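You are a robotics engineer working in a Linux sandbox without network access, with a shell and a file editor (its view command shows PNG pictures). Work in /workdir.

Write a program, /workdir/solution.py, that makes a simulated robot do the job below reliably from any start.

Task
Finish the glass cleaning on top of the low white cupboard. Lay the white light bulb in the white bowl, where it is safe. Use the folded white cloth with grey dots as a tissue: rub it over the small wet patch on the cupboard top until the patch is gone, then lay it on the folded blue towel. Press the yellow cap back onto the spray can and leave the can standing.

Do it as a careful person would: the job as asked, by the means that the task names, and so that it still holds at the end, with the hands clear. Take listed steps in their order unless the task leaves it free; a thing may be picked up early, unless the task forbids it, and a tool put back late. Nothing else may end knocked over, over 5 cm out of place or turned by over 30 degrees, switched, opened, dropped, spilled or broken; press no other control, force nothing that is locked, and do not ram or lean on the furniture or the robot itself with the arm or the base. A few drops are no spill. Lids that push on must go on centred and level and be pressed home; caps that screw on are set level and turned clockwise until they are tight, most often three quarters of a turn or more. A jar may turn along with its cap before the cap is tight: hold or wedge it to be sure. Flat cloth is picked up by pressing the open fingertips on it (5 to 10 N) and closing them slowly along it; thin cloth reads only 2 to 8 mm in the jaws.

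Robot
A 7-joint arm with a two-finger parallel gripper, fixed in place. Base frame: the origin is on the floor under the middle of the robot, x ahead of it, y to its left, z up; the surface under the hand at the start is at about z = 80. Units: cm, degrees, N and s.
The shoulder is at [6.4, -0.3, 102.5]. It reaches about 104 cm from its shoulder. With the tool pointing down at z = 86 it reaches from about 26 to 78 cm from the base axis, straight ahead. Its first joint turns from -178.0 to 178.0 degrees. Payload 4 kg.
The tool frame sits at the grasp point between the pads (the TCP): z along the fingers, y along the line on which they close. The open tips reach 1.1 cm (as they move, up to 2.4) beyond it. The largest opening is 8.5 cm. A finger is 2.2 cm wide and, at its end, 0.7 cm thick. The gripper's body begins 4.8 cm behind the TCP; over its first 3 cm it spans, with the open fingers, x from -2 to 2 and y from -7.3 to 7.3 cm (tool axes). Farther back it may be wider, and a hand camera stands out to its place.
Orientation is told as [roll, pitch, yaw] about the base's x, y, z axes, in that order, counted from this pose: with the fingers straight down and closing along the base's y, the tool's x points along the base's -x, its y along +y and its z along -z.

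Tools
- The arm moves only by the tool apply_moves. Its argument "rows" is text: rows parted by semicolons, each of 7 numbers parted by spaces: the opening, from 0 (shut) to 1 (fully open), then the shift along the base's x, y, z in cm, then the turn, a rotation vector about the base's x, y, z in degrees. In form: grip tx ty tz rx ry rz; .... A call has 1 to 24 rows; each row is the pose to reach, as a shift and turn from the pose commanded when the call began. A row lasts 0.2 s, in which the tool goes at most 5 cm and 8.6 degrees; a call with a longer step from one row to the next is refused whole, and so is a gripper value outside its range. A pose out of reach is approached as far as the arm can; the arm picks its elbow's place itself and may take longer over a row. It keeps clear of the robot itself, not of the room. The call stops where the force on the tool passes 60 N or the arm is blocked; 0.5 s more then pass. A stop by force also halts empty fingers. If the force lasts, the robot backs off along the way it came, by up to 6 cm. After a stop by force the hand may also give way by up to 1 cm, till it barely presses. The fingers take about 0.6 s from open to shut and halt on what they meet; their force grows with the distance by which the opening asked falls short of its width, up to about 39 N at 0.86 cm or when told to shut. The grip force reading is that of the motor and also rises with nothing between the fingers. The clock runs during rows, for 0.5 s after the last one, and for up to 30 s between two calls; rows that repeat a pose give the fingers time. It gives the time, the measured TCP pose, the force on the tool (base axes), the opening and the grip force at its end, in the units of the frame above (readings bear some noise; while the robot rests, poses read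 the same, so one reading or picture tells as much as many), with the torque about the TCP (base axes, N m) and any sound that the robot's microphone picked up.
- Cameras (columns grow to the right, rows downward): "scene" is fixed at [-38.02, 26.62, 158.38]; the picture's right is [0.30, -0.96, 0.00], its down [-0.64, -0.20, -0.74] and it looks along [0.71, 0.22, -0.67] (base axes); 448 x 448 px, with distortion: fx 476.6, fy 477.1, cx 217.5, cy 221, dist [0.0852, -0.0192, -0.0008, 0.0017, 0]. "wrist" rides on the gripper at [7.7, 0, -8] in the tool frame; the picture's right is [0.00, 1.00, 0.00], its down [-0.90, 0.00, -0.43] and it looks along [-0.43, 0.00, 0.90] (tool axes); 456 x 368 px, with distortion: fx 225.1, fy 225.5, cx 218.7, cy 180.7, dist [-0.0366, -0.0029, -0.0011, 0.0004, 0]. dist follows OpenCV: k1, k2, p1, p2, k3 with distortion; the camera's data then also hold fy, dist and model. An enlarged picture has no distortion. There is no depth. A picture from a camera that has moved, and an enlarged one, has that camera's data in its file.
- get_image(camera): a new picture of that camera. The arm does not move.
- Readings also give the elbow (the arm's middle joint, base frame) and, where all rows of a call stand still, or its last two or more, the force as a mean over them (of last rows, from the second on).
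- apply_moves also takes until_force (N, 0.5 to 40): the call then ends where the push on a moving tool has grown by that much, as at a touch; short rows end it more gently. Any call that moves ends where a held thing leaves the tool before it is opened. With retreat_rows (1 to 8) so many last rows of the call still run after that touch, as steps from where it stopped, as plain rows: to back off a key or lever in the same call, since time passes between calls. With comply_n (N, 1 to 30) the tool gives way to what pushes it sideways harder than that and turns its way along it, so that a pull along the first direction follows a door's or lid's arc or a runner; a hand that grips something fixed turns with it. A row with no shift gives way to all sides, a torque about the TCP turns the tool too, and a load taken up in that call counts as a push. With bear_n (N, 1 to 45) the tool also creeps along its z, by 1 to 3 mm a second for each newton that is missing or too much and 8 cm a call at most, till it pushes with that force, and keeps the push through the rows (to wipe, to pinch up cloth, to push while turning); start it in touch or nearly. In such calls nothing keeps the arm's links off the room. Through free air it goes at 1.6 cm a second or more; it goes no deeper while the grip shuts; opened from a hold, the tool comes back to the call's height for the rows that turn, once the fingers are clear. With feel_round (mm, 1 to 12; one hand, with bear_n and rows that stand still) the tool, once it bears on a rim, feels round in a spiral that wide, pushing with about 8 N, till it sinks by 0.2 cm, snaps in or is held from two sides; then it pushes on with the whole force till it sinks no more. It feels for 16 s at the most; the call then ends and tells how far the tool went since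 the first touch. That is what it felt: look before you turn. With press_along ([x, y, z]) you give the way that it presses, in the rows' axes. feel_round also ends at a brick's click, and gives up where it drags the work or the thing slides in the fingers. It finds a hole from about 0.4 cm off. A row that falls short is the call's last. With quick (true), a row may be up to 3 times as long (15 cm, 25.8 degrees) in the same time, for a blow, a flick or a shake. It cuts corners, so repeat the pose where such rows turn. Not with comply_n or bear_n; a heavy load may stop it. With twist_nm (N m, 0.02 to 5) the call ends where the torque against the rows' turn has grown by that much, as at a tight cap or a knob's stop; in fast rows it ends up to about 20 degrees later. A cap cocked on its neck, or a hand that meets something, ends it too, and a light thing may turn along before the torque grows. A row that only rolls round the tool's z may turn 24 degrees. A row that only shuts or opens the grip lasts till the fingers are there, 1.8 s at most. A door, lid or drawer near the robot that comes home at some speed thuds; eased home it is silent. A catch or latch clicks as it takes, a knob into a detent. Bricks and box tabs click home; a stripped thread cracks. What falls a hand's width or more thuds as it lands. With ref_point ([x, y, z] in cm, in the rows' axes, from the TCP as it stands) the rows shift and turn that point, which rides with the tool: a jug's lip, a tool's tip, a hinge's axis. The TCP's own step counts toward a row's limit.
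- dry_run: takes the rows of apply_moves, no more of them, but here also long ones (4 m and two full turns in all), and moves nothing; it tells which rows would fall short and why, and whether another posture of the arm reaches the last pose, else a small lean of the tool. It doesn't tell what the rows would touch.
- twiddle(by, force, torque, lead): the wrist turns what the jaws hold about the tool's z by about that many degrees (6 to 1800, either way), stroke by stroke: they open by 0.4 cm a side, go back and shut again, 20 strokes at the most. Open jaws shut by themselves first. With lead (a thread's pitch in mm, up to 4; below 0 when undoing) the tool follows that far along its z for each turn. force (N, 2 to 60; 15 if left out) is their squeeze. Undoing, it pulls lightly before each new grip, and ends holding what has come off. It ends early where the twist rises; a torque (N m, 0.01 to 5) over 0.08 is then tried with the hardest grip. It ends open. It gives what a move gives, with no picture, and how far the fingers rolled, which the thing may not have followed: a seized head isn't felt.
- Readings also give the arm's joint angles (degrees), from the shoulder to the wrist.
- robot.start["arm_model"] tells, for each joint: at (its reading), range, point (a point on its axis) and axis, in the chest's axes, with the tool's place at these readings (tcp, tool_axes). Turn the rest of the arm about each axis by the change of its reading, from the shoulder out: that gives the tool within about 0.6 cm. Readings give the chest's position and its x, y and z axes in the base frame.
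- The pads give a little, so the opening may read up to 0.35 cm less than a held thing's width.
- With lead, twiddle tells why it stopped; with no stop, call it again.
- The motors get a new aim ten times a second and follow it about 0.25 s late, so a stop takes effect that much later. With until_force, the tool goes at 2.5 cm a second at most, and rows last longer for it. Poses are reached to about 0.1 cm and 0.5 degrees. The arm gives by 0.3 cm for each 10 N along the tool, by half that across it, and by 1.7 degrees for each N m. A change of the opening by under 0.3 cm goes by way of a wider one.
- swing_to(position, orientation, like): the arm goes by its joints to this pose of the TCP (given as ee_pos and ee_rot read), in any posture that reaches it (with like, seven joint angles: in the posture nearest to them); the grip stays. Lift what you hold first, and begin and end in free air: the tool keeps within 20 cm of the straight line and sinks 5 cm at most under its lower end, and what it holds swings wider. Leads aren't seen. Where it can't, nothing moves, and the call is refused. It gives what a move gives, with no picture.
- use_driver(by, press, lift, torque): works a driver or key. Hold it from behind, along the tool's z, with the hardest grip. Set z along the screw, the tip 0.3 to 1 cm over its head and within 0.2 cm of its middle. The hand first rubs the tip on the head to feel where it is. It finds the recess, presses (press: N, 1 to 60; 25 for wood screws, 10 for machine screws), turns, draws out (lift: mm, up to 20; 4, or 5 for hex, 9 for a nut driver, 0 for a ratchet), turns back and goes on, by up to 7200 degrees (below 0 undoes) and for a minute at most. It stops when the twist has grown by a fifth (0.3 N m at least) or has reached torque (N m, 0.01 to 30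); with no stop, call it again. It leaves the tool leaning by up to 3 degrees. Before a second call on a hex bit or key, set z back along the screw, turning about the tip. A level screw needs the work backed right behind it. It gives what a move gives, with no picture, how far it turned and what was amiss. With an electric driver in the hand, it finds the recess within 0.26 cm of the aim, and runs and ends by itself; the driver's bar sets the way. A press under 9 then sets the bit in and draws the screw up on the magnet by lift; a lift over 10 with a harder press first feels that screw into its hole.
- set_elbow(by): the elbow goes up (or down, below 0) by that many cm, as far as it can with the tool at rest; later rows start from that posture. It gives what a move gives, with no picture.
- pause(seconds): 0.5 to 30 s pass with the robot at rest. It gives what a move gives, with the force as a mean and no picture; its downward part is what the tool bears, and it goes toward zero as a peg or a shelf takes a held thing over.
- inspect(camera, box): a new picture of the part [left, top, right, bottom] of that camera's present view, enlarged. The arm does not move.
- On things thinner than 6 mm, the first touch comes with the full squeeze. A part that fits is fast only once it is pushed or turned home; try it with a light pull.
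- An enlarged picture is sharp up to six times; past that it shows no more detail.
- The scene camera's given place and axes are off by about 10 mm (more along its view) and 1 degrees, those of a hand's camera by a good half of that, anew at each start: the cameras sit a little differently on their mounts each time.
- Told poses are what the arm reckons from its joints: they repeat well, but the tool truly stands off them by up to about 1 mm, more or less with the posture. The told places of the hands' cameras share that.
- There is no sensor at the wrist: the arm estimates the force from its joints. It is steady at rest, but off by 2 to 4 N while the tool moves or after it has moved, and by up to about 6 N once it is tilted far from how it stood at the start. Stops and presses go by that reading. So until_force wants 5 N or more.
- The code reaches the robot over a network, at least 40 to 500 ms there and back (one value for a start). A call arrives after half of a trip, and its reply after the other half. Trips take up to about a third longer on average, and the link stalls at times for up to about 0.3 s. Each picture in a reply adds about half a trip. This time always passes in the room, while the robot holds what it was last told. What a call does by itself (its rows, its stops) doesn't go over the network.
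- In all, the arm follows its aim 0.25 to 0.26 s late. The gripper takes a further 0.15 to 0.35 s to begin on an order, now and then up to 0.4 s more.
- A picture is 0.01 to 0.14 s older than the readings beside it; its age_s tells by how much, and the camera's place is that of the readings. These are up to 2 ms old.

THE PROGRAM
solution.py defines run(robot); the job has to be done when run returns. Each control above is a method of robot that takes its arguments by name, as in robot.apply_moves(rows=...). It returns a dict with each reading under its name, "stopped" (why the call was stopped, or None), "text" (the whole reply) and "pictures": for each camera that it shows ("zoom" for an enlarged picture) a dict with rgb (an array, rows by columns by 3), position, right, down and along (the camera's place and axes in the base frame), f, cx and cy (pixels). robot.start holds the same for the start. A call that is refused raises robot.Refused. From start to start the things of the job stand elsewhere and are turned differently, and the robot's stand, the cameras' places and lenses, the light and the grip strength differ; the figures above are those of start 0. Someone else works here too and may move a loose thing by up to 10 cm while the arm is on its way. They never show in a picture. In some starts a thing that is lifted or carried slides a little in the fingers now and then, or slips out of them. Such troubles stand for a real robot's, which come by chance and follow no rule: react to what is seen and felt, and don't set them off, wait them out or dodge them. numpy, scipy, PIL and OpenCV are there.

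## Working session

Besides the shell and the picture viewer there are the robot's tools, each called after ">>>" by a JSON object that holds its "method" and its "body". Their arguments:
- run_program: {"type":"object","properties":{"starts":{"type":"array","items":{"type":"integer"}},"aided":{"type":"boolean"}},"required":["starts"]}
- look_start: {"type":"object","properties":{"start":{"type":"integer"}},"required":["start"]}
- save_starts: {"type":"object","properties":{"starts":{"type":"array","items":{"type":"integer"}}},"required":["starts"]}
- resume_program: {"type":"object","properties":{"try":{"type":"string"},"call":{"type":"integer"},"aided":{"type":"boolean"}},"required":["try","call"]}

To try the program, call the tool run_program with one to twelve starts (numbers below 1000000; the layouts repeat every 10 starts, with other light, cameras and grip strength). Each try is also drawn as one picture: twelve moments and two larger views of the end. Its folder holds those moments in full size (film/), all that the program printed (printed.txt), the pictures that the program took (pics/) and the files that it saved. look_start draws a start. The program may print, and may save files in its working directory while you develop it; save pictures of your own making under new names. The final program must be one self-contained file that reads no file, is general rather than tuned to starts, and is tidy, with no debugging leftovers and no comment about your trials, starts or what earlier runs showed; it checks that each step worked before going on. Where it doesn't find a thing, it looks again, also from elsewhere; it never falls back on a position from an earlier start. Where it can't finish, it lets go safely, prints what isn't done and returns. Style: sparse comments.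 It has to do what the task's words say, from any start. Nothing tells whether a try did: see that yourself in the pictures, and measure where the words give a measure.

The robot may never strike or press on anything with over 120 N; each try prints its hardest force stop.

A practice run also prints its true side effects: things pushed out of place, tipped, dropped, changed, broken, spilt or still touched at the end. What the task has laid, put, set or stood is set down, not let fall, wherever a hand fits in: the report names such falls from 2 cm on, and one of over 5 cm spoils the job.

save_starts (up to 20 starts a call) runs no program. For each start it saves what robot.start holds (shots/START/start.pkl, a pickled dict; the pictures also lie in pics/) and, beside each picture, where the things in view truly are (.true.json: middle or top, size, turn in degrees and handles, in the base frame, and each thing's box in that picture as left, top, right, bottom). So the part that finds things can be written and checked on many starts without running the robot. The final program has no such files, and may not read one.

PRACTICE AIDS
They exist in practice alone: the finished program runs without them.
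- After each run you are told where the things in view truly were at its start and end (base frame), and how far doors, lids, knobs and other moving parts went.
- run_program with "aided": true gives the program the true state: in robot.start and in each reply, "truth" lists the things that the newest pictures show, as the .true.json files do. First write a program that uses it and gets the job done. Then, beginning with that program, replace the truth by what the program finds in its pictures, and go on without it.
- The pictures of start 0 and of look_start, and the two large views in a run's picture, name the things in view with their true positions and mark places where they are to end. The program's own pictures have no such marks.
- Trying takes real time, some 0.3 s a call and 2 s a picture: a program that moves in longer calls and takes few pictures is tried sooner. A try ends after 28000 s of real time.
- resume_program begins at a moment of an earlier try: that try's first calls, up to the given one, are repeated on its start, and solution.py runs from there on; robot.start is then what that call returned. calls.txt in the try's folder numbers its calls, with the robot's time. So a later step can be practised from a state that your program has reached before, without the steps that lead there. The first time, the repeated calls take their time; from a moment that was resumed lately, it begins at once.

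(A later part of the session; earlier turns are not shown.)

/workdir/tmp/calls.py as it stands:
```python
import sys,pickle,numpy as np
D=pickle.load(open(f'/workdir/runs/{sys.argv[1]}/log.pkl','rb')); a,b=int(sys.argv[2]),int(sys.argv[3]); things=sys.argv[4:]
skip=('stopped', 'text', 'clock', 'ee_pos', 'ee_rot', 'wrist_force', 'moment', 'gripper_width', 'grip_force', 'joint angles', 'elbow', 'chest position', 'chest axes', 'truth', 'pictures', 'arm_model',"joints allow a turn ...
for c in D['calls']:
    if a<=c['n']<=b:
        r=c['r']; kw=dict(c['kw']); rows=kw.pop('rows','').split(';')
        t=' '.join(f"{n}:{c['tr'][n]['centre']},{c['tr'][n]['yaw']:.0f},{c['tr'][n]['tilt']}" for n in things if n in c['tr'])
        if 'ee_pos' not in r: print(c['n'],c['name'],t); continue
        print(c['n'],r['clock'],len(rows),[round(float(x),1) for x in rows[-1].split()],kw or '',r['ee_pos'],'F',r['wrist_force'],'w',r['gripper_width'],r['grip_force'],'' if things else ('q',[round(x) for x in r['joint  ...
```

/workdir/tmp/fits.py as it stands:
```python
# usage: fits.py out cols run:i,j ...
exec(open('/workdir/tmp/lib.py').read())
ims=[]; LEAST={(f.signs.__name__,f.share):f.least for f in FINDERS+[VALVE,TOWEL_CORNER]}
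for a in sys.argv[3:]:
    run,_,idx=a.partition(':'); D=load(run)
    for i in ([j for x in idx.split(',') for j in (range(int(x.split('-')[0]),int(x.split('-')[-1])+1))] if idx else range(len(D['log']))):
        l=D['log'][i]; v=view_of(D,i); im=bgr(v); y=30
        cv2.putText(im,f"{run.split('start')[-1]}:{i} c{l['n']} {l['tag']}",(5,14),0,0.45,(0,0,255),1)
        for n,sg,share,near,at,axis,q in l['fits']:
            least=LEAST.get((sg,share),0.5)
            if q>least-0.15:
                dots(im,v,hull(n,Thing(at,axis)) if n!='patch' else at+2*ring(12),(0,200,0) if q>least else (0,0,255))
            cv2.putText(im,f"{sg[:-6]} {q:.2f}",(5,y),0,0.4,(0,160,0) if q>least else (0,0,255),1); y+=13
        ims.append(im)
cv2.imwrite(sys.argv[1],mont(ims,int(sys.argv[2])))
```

>>> {"method": "run_program", "body": {"starts": [270,271,273,274,277,279], "aided": true}}

```text
start 270: the program ran to its end; ended at 352 s after 146 calls; force stops 0; side effects: none; picture: runs/030_start270/film.png
truly, at the start (base frame, cm): light bulb middle [19.3, 75.5, 82.9], turned -150.0 degrees; serving bowl middle [52.5, 39.8, 84.0], turned -135.0 degrees; folded cleaning cloth middle [14.8, 46.1, 81.0], turned 112.0 degrees; folded hand towel middle [33.2, 29.0, 82.7], turned -135.0 degrees; furniture polish can middle [22.7, 64.7, 89.7], turned -100.0 degrees
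truly, at the end (base frame, cm): light bulb middle [52.5, 39.9, 83.7], turned -157.0 degrees; serving bowl middle [52.6, 39.9, 84.0], turned -135.0 degrees; folded cleaning cloth middle [32.8, 27.4, 86.5], turned 92.0 degrees; folded hand towel middle [32.7, 29.2, 82.7], turned -137.0 degrees; furniture polish can middle [23.0, 64.7, 89.7], turned -100.0 degrees; lid middle [23.0, 64.7, 99.0], turned -93.0 degrees
truly, parts that move: left low cupboard door turns from 0 (shut) to 108 (open) degrees: 0 at the start, 0 to 0 on the way, 0 at the end; right low cupboard door turns from 0 (shut) to 108 (open) degrees: 0 at the start, 0 to 0 on the way, 0 at the end
V 71.0
find_top ok call 10 pic 5 t 15.7 cpu 11
   {'cap': [33.1, 36.2], 'can': [29.6, 53.7], 'bowl': [33.4, 15.0], 'bulb': [33.0, 64.4], 'cloth': [11.1, 45.9], 'towel': [12.3, 20.4], 'patch': [14.5, 66.1]}
stow_bulb ok call 28 pic 9 t 73.0 cpu 13
wipe ok call 78 pic 16 t 191.3 cpu 4
  MOVED cloth [32.5, 28.1, 88.3] 90.0 -> [32.8, 27.4, 86.5] 92.0 0 call 118 hand [25.76, 16.26, 97.63]
lay_cloth ok call 122 pic 23 t 310.4 cpu 4
  call 136 snap stopped in row 14: the force on the tool changed by as much  [22.57, 64.73, 103.69] 5.24 
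fit_cap ok call 140 pic 28 t 344.0 cpu 1
done

start 271: the program ran to its end; ended at 308 s after 138 calls; force stops 0; side effects: none; picture: runs/030_start271/film.png
truly, at the start (base frame, cm): light bulb middle [17.7, 74.2, 82.9], turned 103.0 degrees; serving bowl middle [56.1, 43.4, 84.0], turned -135.0 degrees; folded cleaning cloth middle [22.0, 48.3, 81.0], turned 43.0 degrees; folded hand towel middle [36.8, 32.5, 82.7], turned -135.0 degrees; furniture polish can middle [30.3, 65.2, 89.7], turned 79.0 degrees
truly, at the end (base frame, cm): light bulb middle [56.0, 43.3, 83.7], turned 105.0 degrees; serving bowl middle [56.1, 43.4, 84.0], turned -135.0 degrees; folded cleaning cloth middle [36.1, 32.8, 86.5], turned -5.0 degrees; folded hand towel middle [37.1, 32.1, 82.7], turned -133.0 degrees; furniture polish can middle [30.2, 65.1, 89.7], turned 79.0 degrees; lid middle [30.2, 65.1, 99.0], turned -124.0 degrees
truly, parts that move: left low cupboard door turns from 0 (shut) to 108 (open) degrees: 0 at the start, 0 to 0 on the way, 0 at the end; right low cupboard door turns from 0 (shut) to 108 (open) degrees: 0 at the start, 0 to 0 on the way, 0 at the end
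V 71.0
find_top ok call 10 pic 5 t 14.9 cpu 12
   {'cap': [33.2, 36.3], 'can': [30.5, 48.8], 'bowl': [33.4, 15.1], 'bulb': [29.1, 65.9], 'cloth': [12.9, 42.5], 'towel': [12.5, 20.5], 'patch': [14.8, 65.9]}
stow_bulb ok call 27 pic 9 t 60.8 cpu 6
wipe ok call 78 pic 17 t 178.8 cpu 5
  spot cloth pic 19 err 0.3 at [ 6.5 61.8 80. ] from [ 5.8 67.1 80. ]
  MOVED cloth [36.5, 33.3, 89.2] -6.0 -> [36.1, 32.8, 86.5] -5.0 0 call 110 hand [29.36, 20.2, 97.84]
lay_cloth ok call 114 pic 23 t 273.6 cpu 3
  call 129 snap stopped in row 12: the force on the tool changed by as much  [30.3, 65.25, 99.32] 5.6 
fit_cap ok call 132 pic 28 t 301.8 cpu 1
done

start 273: the program ran to its end; ended at 285 s after 128 calls; force stops 0; side effects: none; picture: runs/030_start273/film.png
truly, at the start (base frame, cm): light bulb middle [12.1, 77.4, 82.9], turned -47.0 degrees; serving bowl middle [52.5, 46.9, 84.0], turned -135.0 degrees; folded cleaning cloth middle [16.3, 54.5, 81.0], turned -135.0 degrees; folded hand towel middle [33.2, 36.1, 82.7], turned -135.0 degrees; furniture polish can middle [26.4, 64.5, 89.7], turned 141.0 degrees
truly, at the end (base frame, cm): light bulb middle [52.6, 46.8, 83.7], turned -41.0 degrees; serving bowl middle [52.5, 46.9, 84.0], turned -135.0 degrees; folded cleaning cloth middle [34.1, 35.6, 86.5], turned -177.0 degrees; folded hand towel middle [33.2, 36.0, 82.7], turned -135.0 degrees; furniture polish can middle [26.4, 64.4, 89.7], turned 141.0 degrees; lid middle [26.4, 64.4, 99.0], turned -163.0 degrees
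truly, parts that move: left low cupboard door turns from 0 (shut) to 108 (open) degrees: 0 at the start, 0 to 0 on the way, 0 at the end; right low cupboard door turns from 0 (shut) to 108 (open) degrees: 0 at the start, 0 to 0 on the way, 0 at the end
V 59.0
find_top ok call 11 pic 5 t 15.4 cpu 12
   {'cap': [33.1, 36.4], 'can': [27.2, 46.0], 'bowl': [33.4, 15.2], 'bulb': [26.0, 63.1], 'cloth': [13.2, 43.8], 'towel': [12.1, 21.4], 'patch': [14.5, 66.2]}
stow_bulb ok call 28 pic 9 t 64.6 cpu 6
wipe ok call 75 pic 16 t 171.4 cpu 4
  MOVED cloth [34.8, 36.2, 89.3] -177.0 -> [34.1, 35.6, 86.5] -177.0 0 call 100 hand [26.66, 22.13, 97.32]
lay_cloth ok call 104 pic 21 t 247.1 cpu 2
  call 119 snap stopped in row 13: the force on the tool changed by as much  [26.5, 64.8, 98.7] 5.59 
fit_cap ok call 122 pic 26 t 277.5 cpu 1
done

start 274: the program ran to its end; ended at 1785 s after 1003 calls; force stops 0; side effects: none; picture: runs/030_start274/film.png
truly, at the start (base frame, cm): light bulb middle [54.3, 56.9, 82.9], turned -180.0 degrees; serving bowl middle [65.3, -4.0, 84.0], turned 180.0 degrees; folded cleaning cloth middle [46.4, 24.9, 81.0], turned 11.0 degrees; folded hand towel middle [44.0, 2.0, 82.7], turned 180.0 degrees; furniture polish can middle [65.7, 25.4, 89.7], turned 102.0 degrees
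truly, at the end (base frame, cm): light bulb middle [65.2, -4.1, 83.7], turned 175.0 degrees; serving bowl middle [65.3, -4.0, 84.0], turned 180.0 degrees; folded cleaning cloth middle [36.7, 36.0, 80.7], turned -25.0 degrees; folded hand towel middle [44.0, 2.0, 82.7], turned 180.0 degrees; furniture polish can middle [65.7, 25.3, 89.7], turned 102.0 degrees; lid middle [65.7, 25.3, 99.0], turned 147.0 degrees
truly, parts that move: left low cupboard door turns from 0 (shut) to 108 (open) degrees: 0 at the start, 0 to 0 on the way, -0 at the end; right low cupboard door turns from 0 (shut) to 108 (open) degrees: 0 at the start, 0 to 0 on the way, 0 at the end
V 55.0
find_top ok call 10 pic 5 t 15.5 cpu 12
   {'cap': [33.0, 36.4], 'can': [33.5, 44.5], 'bowl': [33.3, 15.1], 'bulb': [20.1, 76.4], 'cloth': [14.2, 43.9], 'towel': [12.2, 20.4], 'patch': [14.6, 66.0]}
stow_bulb ok call 27 pic 9 t 61.2 cpu 6
wipe ok call 79 pic 17 t 179.6 cpu 5
lay_cloth: the cloth does not come to the edge
   call 152 ['lay_cloth:1363', 'take_cloth:1323', 'present_cloth:1319'] [36.81 35.77 87.75] 5.62
lay_cloth: the cloth does not come to the edge
   call 226 ['lay_cloth:1363', 'take_cloth:1323', 'present_cloth:1319'] [36.89 35.63 87.53] 5.62
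lay_cloth: the cloth does not come to the edge
   call 300 ['lay_cloth:1363', 'take_cloth:1323', 'present_cloth:1319'] [36.86 35.55 87.49] 5.62
lay_cloth: the cloth does not come to the edge
   call 374 ['lay_cloth:1363', 'take_cloth:1323', 'present_cloth:1319'] [36.93 35.68 87.58] 5.62
lay_cloth: the cloth does not come to the edge
   call 448 ['lay_cloth:1363', 'take_cloth:1323', 'present_cloth:1319'] [36.61 35.49 87.54] 5.62
lay_cloth: the cloth does not come to the edge
   call 522 ['lay_cloth:1363', 'take_cloth:1323', 'present_cloth:1319'] [37.08 35.74 87.64] 5.62
lay_cloth FAILED call 524 pic 83 t 949.5 cpu 49
  call 539 snap stopped in row 10: the force on the tool changed by as much  [65.78, 25.29, 99.34] 5.62 
fit_cap ok call 542 pic 88 t 977.4 cpu 2
lay_cloth: the cloth does not come to the edge
   call 620 ['lay_cloth:1363', 'take_cloth:1323', 'present_cloth:1319'] [36.78 35.56 87.67] 5.62
lay_cloth: the cloth does not come to the edge
   call 695 ['lay_cloth:1363', 'take_cloth:1323', 'present_cloth:1319'] [36.61 35.52 87.61] 5.65
lay_cloth: the cloth does not come to the edge
   call 771 ['lay_cloth:1363', 'take_cloth:1323', 'present_cloth:1319'] [36.77 36.12 87.73] 5.65
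lay_cloth: the cloth does not come to the edge
   call 847 ['lay_cloth:1363', 'take_cloth:1323', 'present_cloth:1319'] [36.79 35.78 87.83] 5.65
lay_cloth: the cloth does not come to the edge
   call 921 ['lay_cloth:1363', 'take_cloth:1323', 'present_cloth:1319'] [37.   35.7  87.57] 5.65
lay_cloth: the cloth does not come to the edge
   call 995 ['lay_cloth:1363', 'take_cloth:1323', 'present_cloth:1319'] [36.82 36.1  87.59] 5.62
lay_cloth FAILED call 997 pic 157 t 1778.4 cpu 53
NOT DONE: the cloth is not on the towel

start 277: the program ran to its end; ended at 344 s after 139 calls; force stops 0; side effects: none; picture: runs/030_start277/film.png
truly, at the start (base frame, cm): light bulb middle [27.5, 79.6, 82.9], turned -57.0 degrees; serving bowl middle [56.1, 43.4, 84.0], turned -135.0 degrees; folded cleaning cloth middle [24.1, 51.8, 81.0], turned -63.0 degrees; folded hand towel middle [36.8, 32.5, 82.7], turned -135.0 degrees; furniture polish can middle [35.7, 67.3, 89.7], turned -48.0 degrees
truly, at the end (base frame, cm): light bulb middle [56.2, 44.2, 83.8], turned -54.0 degrees; serving bowl middle [55.9, 43.5, 84.0], turned -134.0 degrees; folded cleaning cloth middle [35.8, 33.0, 86.5], turned -81.0 degrees; folded hand towel middle [36.3, 32.7, 82.7], turned -136.0 degrees; furniture polish can middle [35.7, 67.2, 89.7], turned -48.0 degrees; lid middle [35.7, 67.2, 99.0], turned -127.0 degrees
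truly, parts that move: left low cupboard door turns from 0 (shut) to 108 (open) degrees: 0 at the start, 0 to 0 on the way, 0 at the end; right low cupboard door turns from 0 (shut) to 108 (open) degrees: 0 at the start, 0 to 0 on the way, 0 at the end
V 71.0
find_top ok call 10 pic 5 t 14.8 cpu 12
   {'cap': [32.8, 36.1], 'can': [35.5, 46.1], 'bowl': [33.1, 14.8], 'bulb': [38.1, 58.5], 'cloth': [16.6, 43.9], 'towel': [12.5, 20.3], 'patch': [14.4, 66.2]}
stow_bulb ok call 28 pic 9 t 85.6 cpu 23
  spot cloth pic 10 err 0.4 at [14.9 56.3 80. ] from [14.8 61.7 80. ]
wipe ok call 77 pic 16 t 200.7 cpu 5
  MOVED cloth [35.8, 33.3, 87.7] -83.0 -> [35.8, 33.0, 86.5] -81.0 0 call 111 hand [28.94, 19.92, 97.62]
lay_cloth ok call 115 pic 22 t 303.8 cpu 3
  call 130 snap stopped in row 14: the force on the tool changed by as much  [35.74, 67.41, 99.27] 5.6 
fit_cap ok call 133 pic 27 t 336.0 cpu 1
done

start 279: the program ran to its end; ended at 408 s after 178 calls; force stops 0; side effects: none; picture: runs/030_start279/film.png
truly, at the start (base frame, cm): light bulb middle [75.1, 50.2, 82.9], turned 56.0 degrees; serving bowl middle [70.3, -9.0, 84.0], turned 180.0 degrees; folded cleaning cloth middle [50.6, 23.0, 81.0], turned -83.0 degrees; folded hand towel middle [49.0, -3.0, 82.7], turned 180.0 degrees; furniture polish can middle [68.5, 29.4, 89.7], turned 79.0 degrees
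truly, at the end (base frame, cm): light bulb middle [69.5, -9.0, 83.9], turned 37.0 degrees; serving bowl middle [70.1, -9.1, 84.0], turned 179.0 degrees; folded cleaning cloth middle [49.4, -4.1, 86.5], turned -140.0 degrees; folded hand towel middle [49.0, -3.0, 82.7], turned 180.0 degrees; furniture polish can middle [68.3, 29.2, 89.7], turned 79.0 degrees; lid middle [68.3, 29.2, 99.0], turned -164.0 degrees
truly, parts that move: left low cupboard door turns from 0 (shut) to 108 (open) degrees: 0 at the start, 0 to 0 on the way, 0 at the end; right low cupboard door turns from 0 (shut) to 108 (open) degrees: 0 at the start, 0 to 0 on the way, 0 at the end
V 71.0
find_top ok call 10 pic 5 t 17.9 cpu 12
   {'cap': [32.8, 36.4], 'can': [31.2, 53.4], 'bowl': [33.3, 15.2], 'bulb': [39.4, 76.3], 'cloth': [13.4, 47.3], 'towel': [12.3, 20.7], 'patch': [14.5, 66.0]}
stow_bulb ok call 27 pic 9 t 68.5 cpu 10
wipe ok call 72 pic 16 t 173.0 cpu 4
  MOVED cloth [47.0, 43.0, 91.2] -42.0 -> [52.2, 38.0, 81.8] -75.0 9 call 105 hand [45.86, 21.93, 101.9]
  call 105 None stopped in row 12: the held thing left the tool; the command [45.86, 21.93, 101.9] 0.0 
lay_cloth: it slipped out of the fingers
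   call 105 ['lay_cloth:1377', 'bring:1050', 'travel:827', 'follow:777', 'send:766', 'take:748'] [ 45.86  21.93 101.9 ] 0.0
  MOVED cloth [50.0, -4.0, 88.5] -140.0 -> [49.4, -4.1, 86.5] -140.0 0 call 150 hand [33.39, -5.8, 96.93]
lay_cloth ok call 154 pic 31 t 372.8 cpu 10
  call 169 snap stopped in row 13: the force on the tool changed by as much  [68.54, 29.34, 99.25] 5.61 
fit_cap ok call 172 pic 36 t 402.0 cpu 1
done
```

```bash
cd /workdir && export OMP_NUM_THREADS=1 && python3 tmp/calls.py 030_start270 124 140 cap | cut -c1-240; python3 tmp/calls.py 030_start273 110 122 cap | cut -c1-240; python3 tmp/fits.py tmp/a.png 3 030_start270:25-27 030_start273:23-25
```

```text
124 get_image cap:[37.5, 54.5, 82.6],-135,0
125 get_image cap:[37.5, 54.5, 82.6],-135,0
126 316.3 4 [1.0, 1.3, 4.5, -0.7, 1.7, -1.7, -19.6]  [35.5, 52.91, 93.26] F [-1.4, 1.1, -2.6] w 8.53 0.1    cap:[37.5, 54.5, 82.6],-135,0
127 get_image cap:[37.5, 54.5, 82.6],-135,0
128 318.4 5 [1.0, 1.3, 1.1, -7.3, 0.0, 0.4, -0.1]  [36.87, 53.92, 85.93] F [-1.7, 2.2, -1.9] w 8.53 0.1    cap:[37.5, 54.5, 82.6],-135,0
129 320.7 8 [1.0, 0.5, 0.5, -3.0, 0.1, -0.1, 0.1] {'until_force': 8.0} [37.27, 54.49, 82.92] F [-0.8, 3.1, -2.4] w 8.53 0.1    cap:[37.5, 54.5, 82.6],-135,0
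130 322.9 3 [0.5, 0.0, 0.0, 0.0, 0.0, 0.0, 0.0]  [37.26, 54.49, 82.94] F [-0.6, 3.2, -2.5] w 5.68 42.1    cap:[37.4, 54.6, 82.6],-135,0
131 325.3 5 [0.5, 0.0, 0.0, 4.0, 0.0, 0.0, 0.0]  [37.27, 54.48, 87.0] F [-0.8, 1.9, 0.0] w 5.6 41.1    cap:[37.3, 54.5, 82.6],-128,0
132 329.9 14 [0.5, -16.4, 3.3, 17.3, 0.0, 0.0, 35.6]  [20.95, 57.77, 104.28] F [-1.0, 1.9, -0.9] w 5.4 35.6    cap:[21.0, 57.9, 99.8],-93,1
133 get_image cap:[21.0, 57.9, 99.8],-93,1
134 332.4 6 [0.5, 1.7, 6.9, 3.8, -0.1, -0.1, -0.1]  [22.6, 64.76, 108.06] F [-1.7, 1.1, -0.8] w 5.4 35.8    cap:[22.7, 64.8, 103.6],-93,1
135 333.7 3 [0.5, 0.0, -0.0, -1.5, -0.1, -0.1, -0.1]  [22.62, 64.67, 106.59] F [-0.9, 2.2, -0.1] w 5.4 35.5    cap:[22.7, 64.7, 102.1],-93,1
136 337.3 15 [0.5, -0.0, 0.0, -4.0, 0.3, 0.3, 0.5] {'until_force': 6.0} [22.57, 64.73, 103.69] F [-0.1, 0.5, -1.2] w 5.24 33.1  stopped in row 14: the force on the tool chan {'heard': 'snap'} cap:[22.6, 64.8, 99.0],-93,1
137 340.3 18 [0.5, 0.0, 0.0, -2.5, 0.0, 0.0, 0.0] {'until_force': 15.0} [22.62, 64.8, 103.7] F [-1.0, 1.6, -0.2] w 5.24 33.7  stopped in row 12: the force on the tool chan  cap:[22.7, 64.9, 99.0],-93,1
138 342.1 2 [0.9, 0.0, 0.0, 0.0, 0.0, 0.0, 0.0]  [22.6, 64.75, 103.69] F [-0.7, 2.1, -0.8] w 7.52 0.0    cap:[23.0, 64.7, 99.0],-93,0
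139 344.0 6 [0.9, -0.7, -2.9, 9.2, 0.0, 0.0, 0.0]  [21.94, 61.81, 112.89] F [-0.1, 2.1, -1.6] w 7.52 0.1    cap:[23.0, 64.7, 99.0],-93,0
140 get_image cap:[23.0, 64.7, 99.0],-93,0
110 254.7 5 [1.0, -0.5, 1.8, -7.3, -0.1, -0.0, 0.4]  [37.62, 60.89, 86.03] F [0.9, 1.1, -1.5] w 8.47 0.0    cap:[37.5, 61.5, 82.6],-135,0
111 256.9 8 [1.0, -0.2, 0.7, -3.1, -0.0, 0.0, -0.1] {'until_force': 8.0} [37.46, 61.53, 82.94] F [1.6, 0.3, -2.8] w 8.47 0.1    cap:[37.5, 61.5, 82.6],-135,0
112 258.9 3 [0.5, 0.0, 0.0, 0.0, 0.0, 0.0, 0.0]  [37.44, 61.54, 82.94] F [1.4, 0.7, -2.2] w 5.59 42.7    cap:[37.4, 61.5, 82.6],-135,0
113 260.5 5 [0.5, 0.0, 0.0, 4.0, 0.0, 0.0, 0.0]  [37.49, 61.52, 86.92] F [-1.4, 1.4, -3.0] w 5.59 42.9    cap:[37.5, 61.5, 86.6],-135,0
114 264.4 14 [0.5, -13.2, -3.8, 17.4, 0.0, 0.0, -30.5]  [24.33, 57.71, 104.44] F [0.4, 0.9, -2.0] w 5.59 43.2    cap:[24.3, 57.5, 104.3],-164,1
115 get_image cap:[24.3, 57.5, 104.3],-164,1
116 266.4 5 [0.5, 2.1, 6.9, -1.0, -0.0, -0.0, -0.2]  [26.39, 64.7, 103.39] F [-1.3, 1.4, -0.7] w 5.59 43.0    cap:[26.2, 64.0, 103.7],-164,3
117 267.6 3 [0.5, 0.1, -0.1, -1.4, -0.2, -0.0, 0.1]  [26.54, 64.61, 101.96] F [-1.3, 0.4, -0.8] w 5.59 42.8    cap:[26.3, 63.9, 102.2],-164,3
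118 271.1 15 [0.5, -0.1, 0.0, -4.0, -0.1, -0.1, 0.1] {'until_force': 6.0} [26.5, 64.78, 98.88] F [0.9, 1.1, -0.3] w 5.59 42.5  stopped in row 14: the force on the tool chan  cap:[26.3, 64.1, 99.2],-163,3
119 274.3 18 [0.5, 0.0, 0.0, -2.5, 0.0, 0.0, 0.0] {'until_force': 15.0} [26.5, 64.8, 98.7] F [-0.3, 0.0, -1.0] w 5.59 43.1  stopped in row 13: the force on the tool chan {'heard': 'snap'} cap:[26.3, 64.2, 99.0],-163,1
120 275.7 2 [0.9, 0.0, 0.0, 0.0, 0.0, 0.0, 0.0]  [26.49, 64.64, 98.66] F [-0.5, -0.9, -2.1] w 7.56 0.0    cap:[26.4, 64.4, 99.0],-163,0
121 277.5 6 [0.9, -0.9, -2.8, 9.2, 0.0, 0.0, 0.0]  [25.66, 61.79, 107.87] F [-1.4, 1.4, -1.6] w 7.56 0.0    cap:[26.4, 64.4, 99.0],-163,0
122 get_image cap:[26.4, 64.4, 99.0],-163,0
```

View /workdir/tmp/a.png

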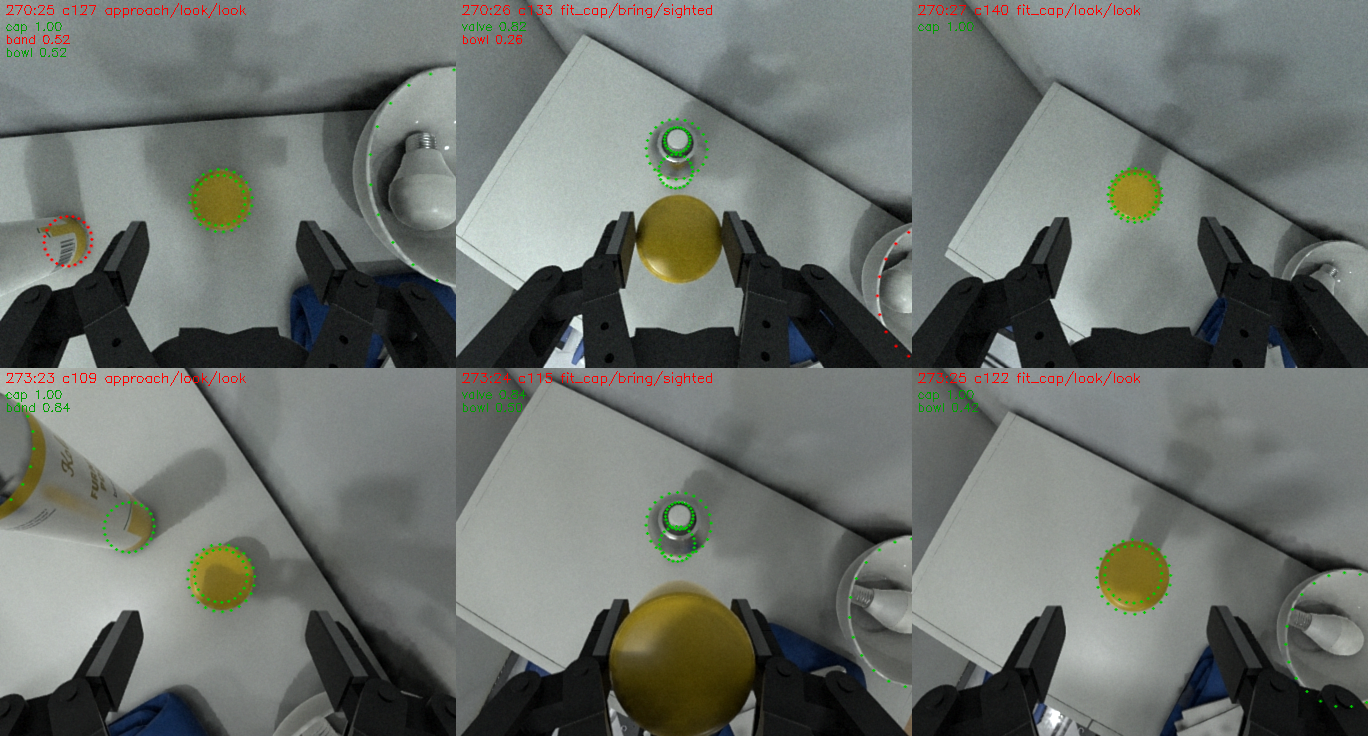

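```bash
cd /workdir && ls && wc -l dev/p*.py && cat build_final.sh build_dev.sh && cat dev/p1_base.py
```

```text
build_aided.sh
build_dev.sh
build_final.sh
dev
dev_bak1
dev_bak2
dev_bak3
pics
runs
shots
solution.py
start0
tmp
  193 dev/p1_base.py
  107 dev/p2a_view.py
   40 dev/p2b_mount.py
  203 dev/p2c_find.py
  259 dev/p3_plan.py
  763 dev/p4_job.py
    4 dev/p5_run.py
 1569 total
cat dev/p1_base.py dev/p2a_view.py dev/p2b_mount.py dev/p2c_find.py dev/p3_plan.py dev/p4_job.py dev/p5_run.py > solution.py
cat dev/p1_base.py dev/p2a_view.py dev/p2b_mount.py dev/p2c_find.py dev/p3_plan.py dev/p4_job.py dev/spy.py > solution.py
"""Finish the glass cleaning: bulb into the bowl, wipe the patch, cloth onto the towel, cap onto the can.

Lengths are in cm, angles in degrees, positions in the robot's base frame.
"""
import copy
import heapq
import itertools
import re
from collections import namedtuple
from contextlib import suppress

import cv2
import numpy as np
from scipy import ndimage
from scipy.spatial.transform import Rotation

UP = np.array([0.0, 0.0, 1.0])
TOOL_DOWN = np.diag([-1.0, 1.0, -1.0])
CAMERA_AT = np.array([7.7, 0.0, -8.0])
OPEN, HIGH = 8.5, 112.0
ROOMS = 2.5, 1.8, 1.0  # What a route keeps clear round the hand; the later ones serve where it is tight.
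WRIST_DOWN, WRIST_LEVEL = (0.0, 60.0, 0.0), (85.0, -75.0, 60.0)
# The outline of an open finger as the camera sees it: from, to, outward normal, number of points.
FINGER_EDGES = [((1.0, 4.55, 0.84), (1.0, 4.9, 0.84), (0, 0, 1), 8),
                ((0.7, 4.365, 1.0), (-0.6, 4.365, 1.0), (0, -1, 0), 8),
                ((-1.1, 4.385, 0.4), (-1.1, 4.385, -2.3), (0, -1, 0), 12),
                ((0.8, 5.71, -0.6), (0.8, 5.71, -2.5), (0, 1, 0), 10),
                ((1.1, 5.07, 0.8), (1.1, 5.07, 0.4), (0, 1, 0), 3)]
MAST, MAST_HEAD = np.array([-7.0, 17.5, 0.0]), np.array([-4.0, 17.5, 153.0])

# Sizes of the things. Profiles are (distance along the axis, radius).
TOP_Z, TOP_DEPTH, TOP_LENGTH = 80.0, 42.0, 80.0
GLOBE = 2.9
BULB = np.array([(3.15, 0.0), (2.75, 1.15), (2.0, 2.15), (1.0, 2.76), (0.0, 2.9), (-1.0, 2.82), (-1.7, 2.6),
                 (-2.8, 2.1), (-4.0, 1.7), (-5.0, 1.5), (-5.3, 1.3), (-7.1, 1.3), (-7.6, 0.0)])
BOWL = np.array([(1.1, 0.0), (1.15, 3.5), (2.2, 5.7), (3.7, 7.2), (5.6, 8.4), (8.0, 9.0)])
BOWL_RADIUS, BOWL_HEIGHT = 9.5, 8.0
CAN_RADIUS, CAN_HEIGHT, CAN_SEAT = 2.8, 19.5, 16.4
CAP_RADIUS, CAP_HEIGHT = 2.85, 5.2
CAP = [(-CAP_HEIGHT / 2, CAP_RADIUS), (CAP_HEIGHT / 2, CAP_RADIUS)]
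CLOTH_HALF, CLOTH_THICK, CLOTH_HANG, CLOTH_GAP, DRAPE = 8.2, 2.0, 14.0, 7.0, 13.0
CLOTH_DROOP = 3.9  # With its middle nearer than this to the edge, the cloth sags over it.
TOWEL_HALF, TOWEL_HEIGHT = np.array([12.0, 9.0]), 5.6
VIEW_HEIGHT = {"bulb": 22.0, "cap": 22.0, "bowl": 28.0, "cloth": 28.0, "patch": 28.0, "towel": 32.0, "can": 36.0}


class Failure(Exception):
    pass


class Thing:
    """The bulb is at its globe's centre, the cap at its own; the others are at the middle of their foot."""

    def __init__(self, at, axis=UP):
        self.at, self.axis = np.array(at, float), np.array(axis, float)


def unit(v):
    v = np.asarray(v, float)
    return v / np.maximum(np.linalg.norm(v, axis=-1, keepdims=True), 1e-9)


def norm(v):
    return np.linalg.norm(v, axis=-1)


def heading(degrees):
    a = np.radians(degrees)
    return np.stack([np.cos(a), np.sin(a), np.zeros_like(a)], -1)


def bearing(v):
    return np.degrees(np.arctan2(v[..., 1], v[..., 0]))


def angle(a, b):
    return np.degrees(np.arccos(np.clip((unit(a) * unit(b)).sum(-1), -1, 1)))


def at_height(p, z):
    p = np.array(p, float)
    p[..., 2] = z
    return p


def flat(v):
    return at_height(v, 0.0)


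def turn(axis, degrees):
    return Rotation.from_rotvec(np.asarray(axis) * np.radians(np.asarray(degrees))[..., None]).as_matrix()


def leaning(toward, tilt, spin=0.0):
    """Tool axes with the fingers tilted from the vertical toward a bearing, the camera on that side."""
    toward, tilt, spin = np.broadcast_arrays(toward, tilt, spin)
    return turn(heading(toward - 90.0), tilt) @ turn(UP, toward + 180.0 + spin) @ TOOL_DOWN


def grid(*axes):
    return np.array(list(itertools.product(*axes)), float).T


def between(start, goal, fractions):
    (p, rot), (q, end) = start, goal
    f = np.asarray(fractions, float)[:, None]
    swing = Rotation.from_matrix(end @ rot.T).as_rotvec()
    return p + f * (q - p), Rotation.from_rotvec(f * swing).as_matrix() @ rot


def angle_between(rot, other):
    return np.degrees(Rotation.from_matrix(rot @ other.T).magnitude())


def trace(poses, step, degrees):
    """Evenly spaced poses along the straight legs between the given ones, without the first."""
    legs = []
    for a, b in zip(poses, poses[1:]):
        n = max(1, int(np.ceil(max(norm(b[0] - a[0]) / step, angle_between(a[1], b[1]) / degrees))))
        legs.append(between(a, b, np.arange(1, n + 1) / n))
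    return np.concatenate([leg[0] for leg in legs]), np.concatenate([leg[1] for leg in legs])


def cross_axes(axis):
    helper = np.where(np.abs(axis[..., 2:]) < 0.9, UP, [1.0, 0.0, 0.0])
    first = unit(np.cross(helper, axis))
    return first, np.cross(axis, first)


def ring(count):
    return heading(np.arange(count) * 360.0 / count)


def disc(radius, count):
    return radius * np.sqrt((np.arange(count)[:, None] + 0.5) / count) * heading(137.5 * np.arange(count))


def rectangle(half, per_side):
    """Points along the sides of a rectangle, and their outward normals."""
    normals = np.repeat(ring(4), per_side, 0)
    along = np.tile(np.linspace(-1.0, 1.0, per_side), 4)[:, None] * np.cross(UP, normals)
    return (normals + along) * [half[0], half[1], 0.0], normals


def askew(degrees):
    """The smallest turn that does the same to a square."""
    return (degrees + 45.0) % 90.0 - 45.0


def lifts(*heights):
    return [(height * UP, 0.0, 0.0) for height in heights]


def fallen_bearings(cap, step):
    """Bearings at these steps from a lying cap's axis; all round one that is upside down."""
    return bearing(cap.axis) + np.arange(0.0, 360.0, step if abs(cap.axis[2]) < 0.5 else 15.0)


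def revolved(centre, axis, profile, count=10):
    a, b = cross_axes(axis)
    round_ = ring(count)[:, :2] @ np.array([a, b])
    return np.concatenate([centre + s * axis + r * round_ for s, r in profile])


def finger_reach(width):
    """How far the fingertips stand beyond the TCP at this opening."""
    return -3.3 + np.sqrt(5.7 ** 2 - (width / 2 - 0.6) ** 2)


def finger_boxes(width):
    y, tip = width / 2, finger_reach(width)
    return [((-1.1, 1.1), (y, y + 0.7), (tip - 3.8, tip)),
            ((-0.8, 0.8), (y + 0.7, y + 1.3), (tip - 3.8, tip - 0.7)),
            ((-1.7, 1.7), (y, y + 1.9), (tip - 5.2, tip - 3.8)),
            ((-1.9, 1.9), (min(y, 1.0), y + 3.05), (tip - 6.5, tip - 4.7))]


def hand_points(width):
    """Points on the outside of the gripper, its camera and the wrist, in the tool frame."""
    boxes = finger_boxes(width)
    boxes[3] = (boxes[3][0], (width / 2 + 0.5, boxes[3][1][1]), boxes[3][2])
    boxes += [((-2.0, 2.0), (0.0, 4.0), (-10.0, -4.8)),
              ((-1.0, 1.0), (4.0, max(6.3, width / 2 + 3.0)), (-9.8, -6.0)),
              ((6.2, 9.7), (0.0, 1.5), (-11.8, -8.0)),
              ((3.5, 7.6), (0.0, 4.7), (-16.5, -13.2)),
              ((-5.5, -3.2), (0.0, 2.0), (-12.0, -8.2))]
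    points = []
    for box in boxes:
        sides = [np.linspace(lo, hi, int(np.ceil((hi - lo) / 2.3)) + 1) for lo, hi in box]
        half = grid(*sides).T
        points += [half, half * [1, -1, 1]]
    wrist = [(-z, 3.9 if z < 22 else 5.0) for z in np.arange(10.0, 36.0, 2.5)]
    return np.concatenate(points + [revolved(np.zeros(3), UP, wrist, 12)])
```

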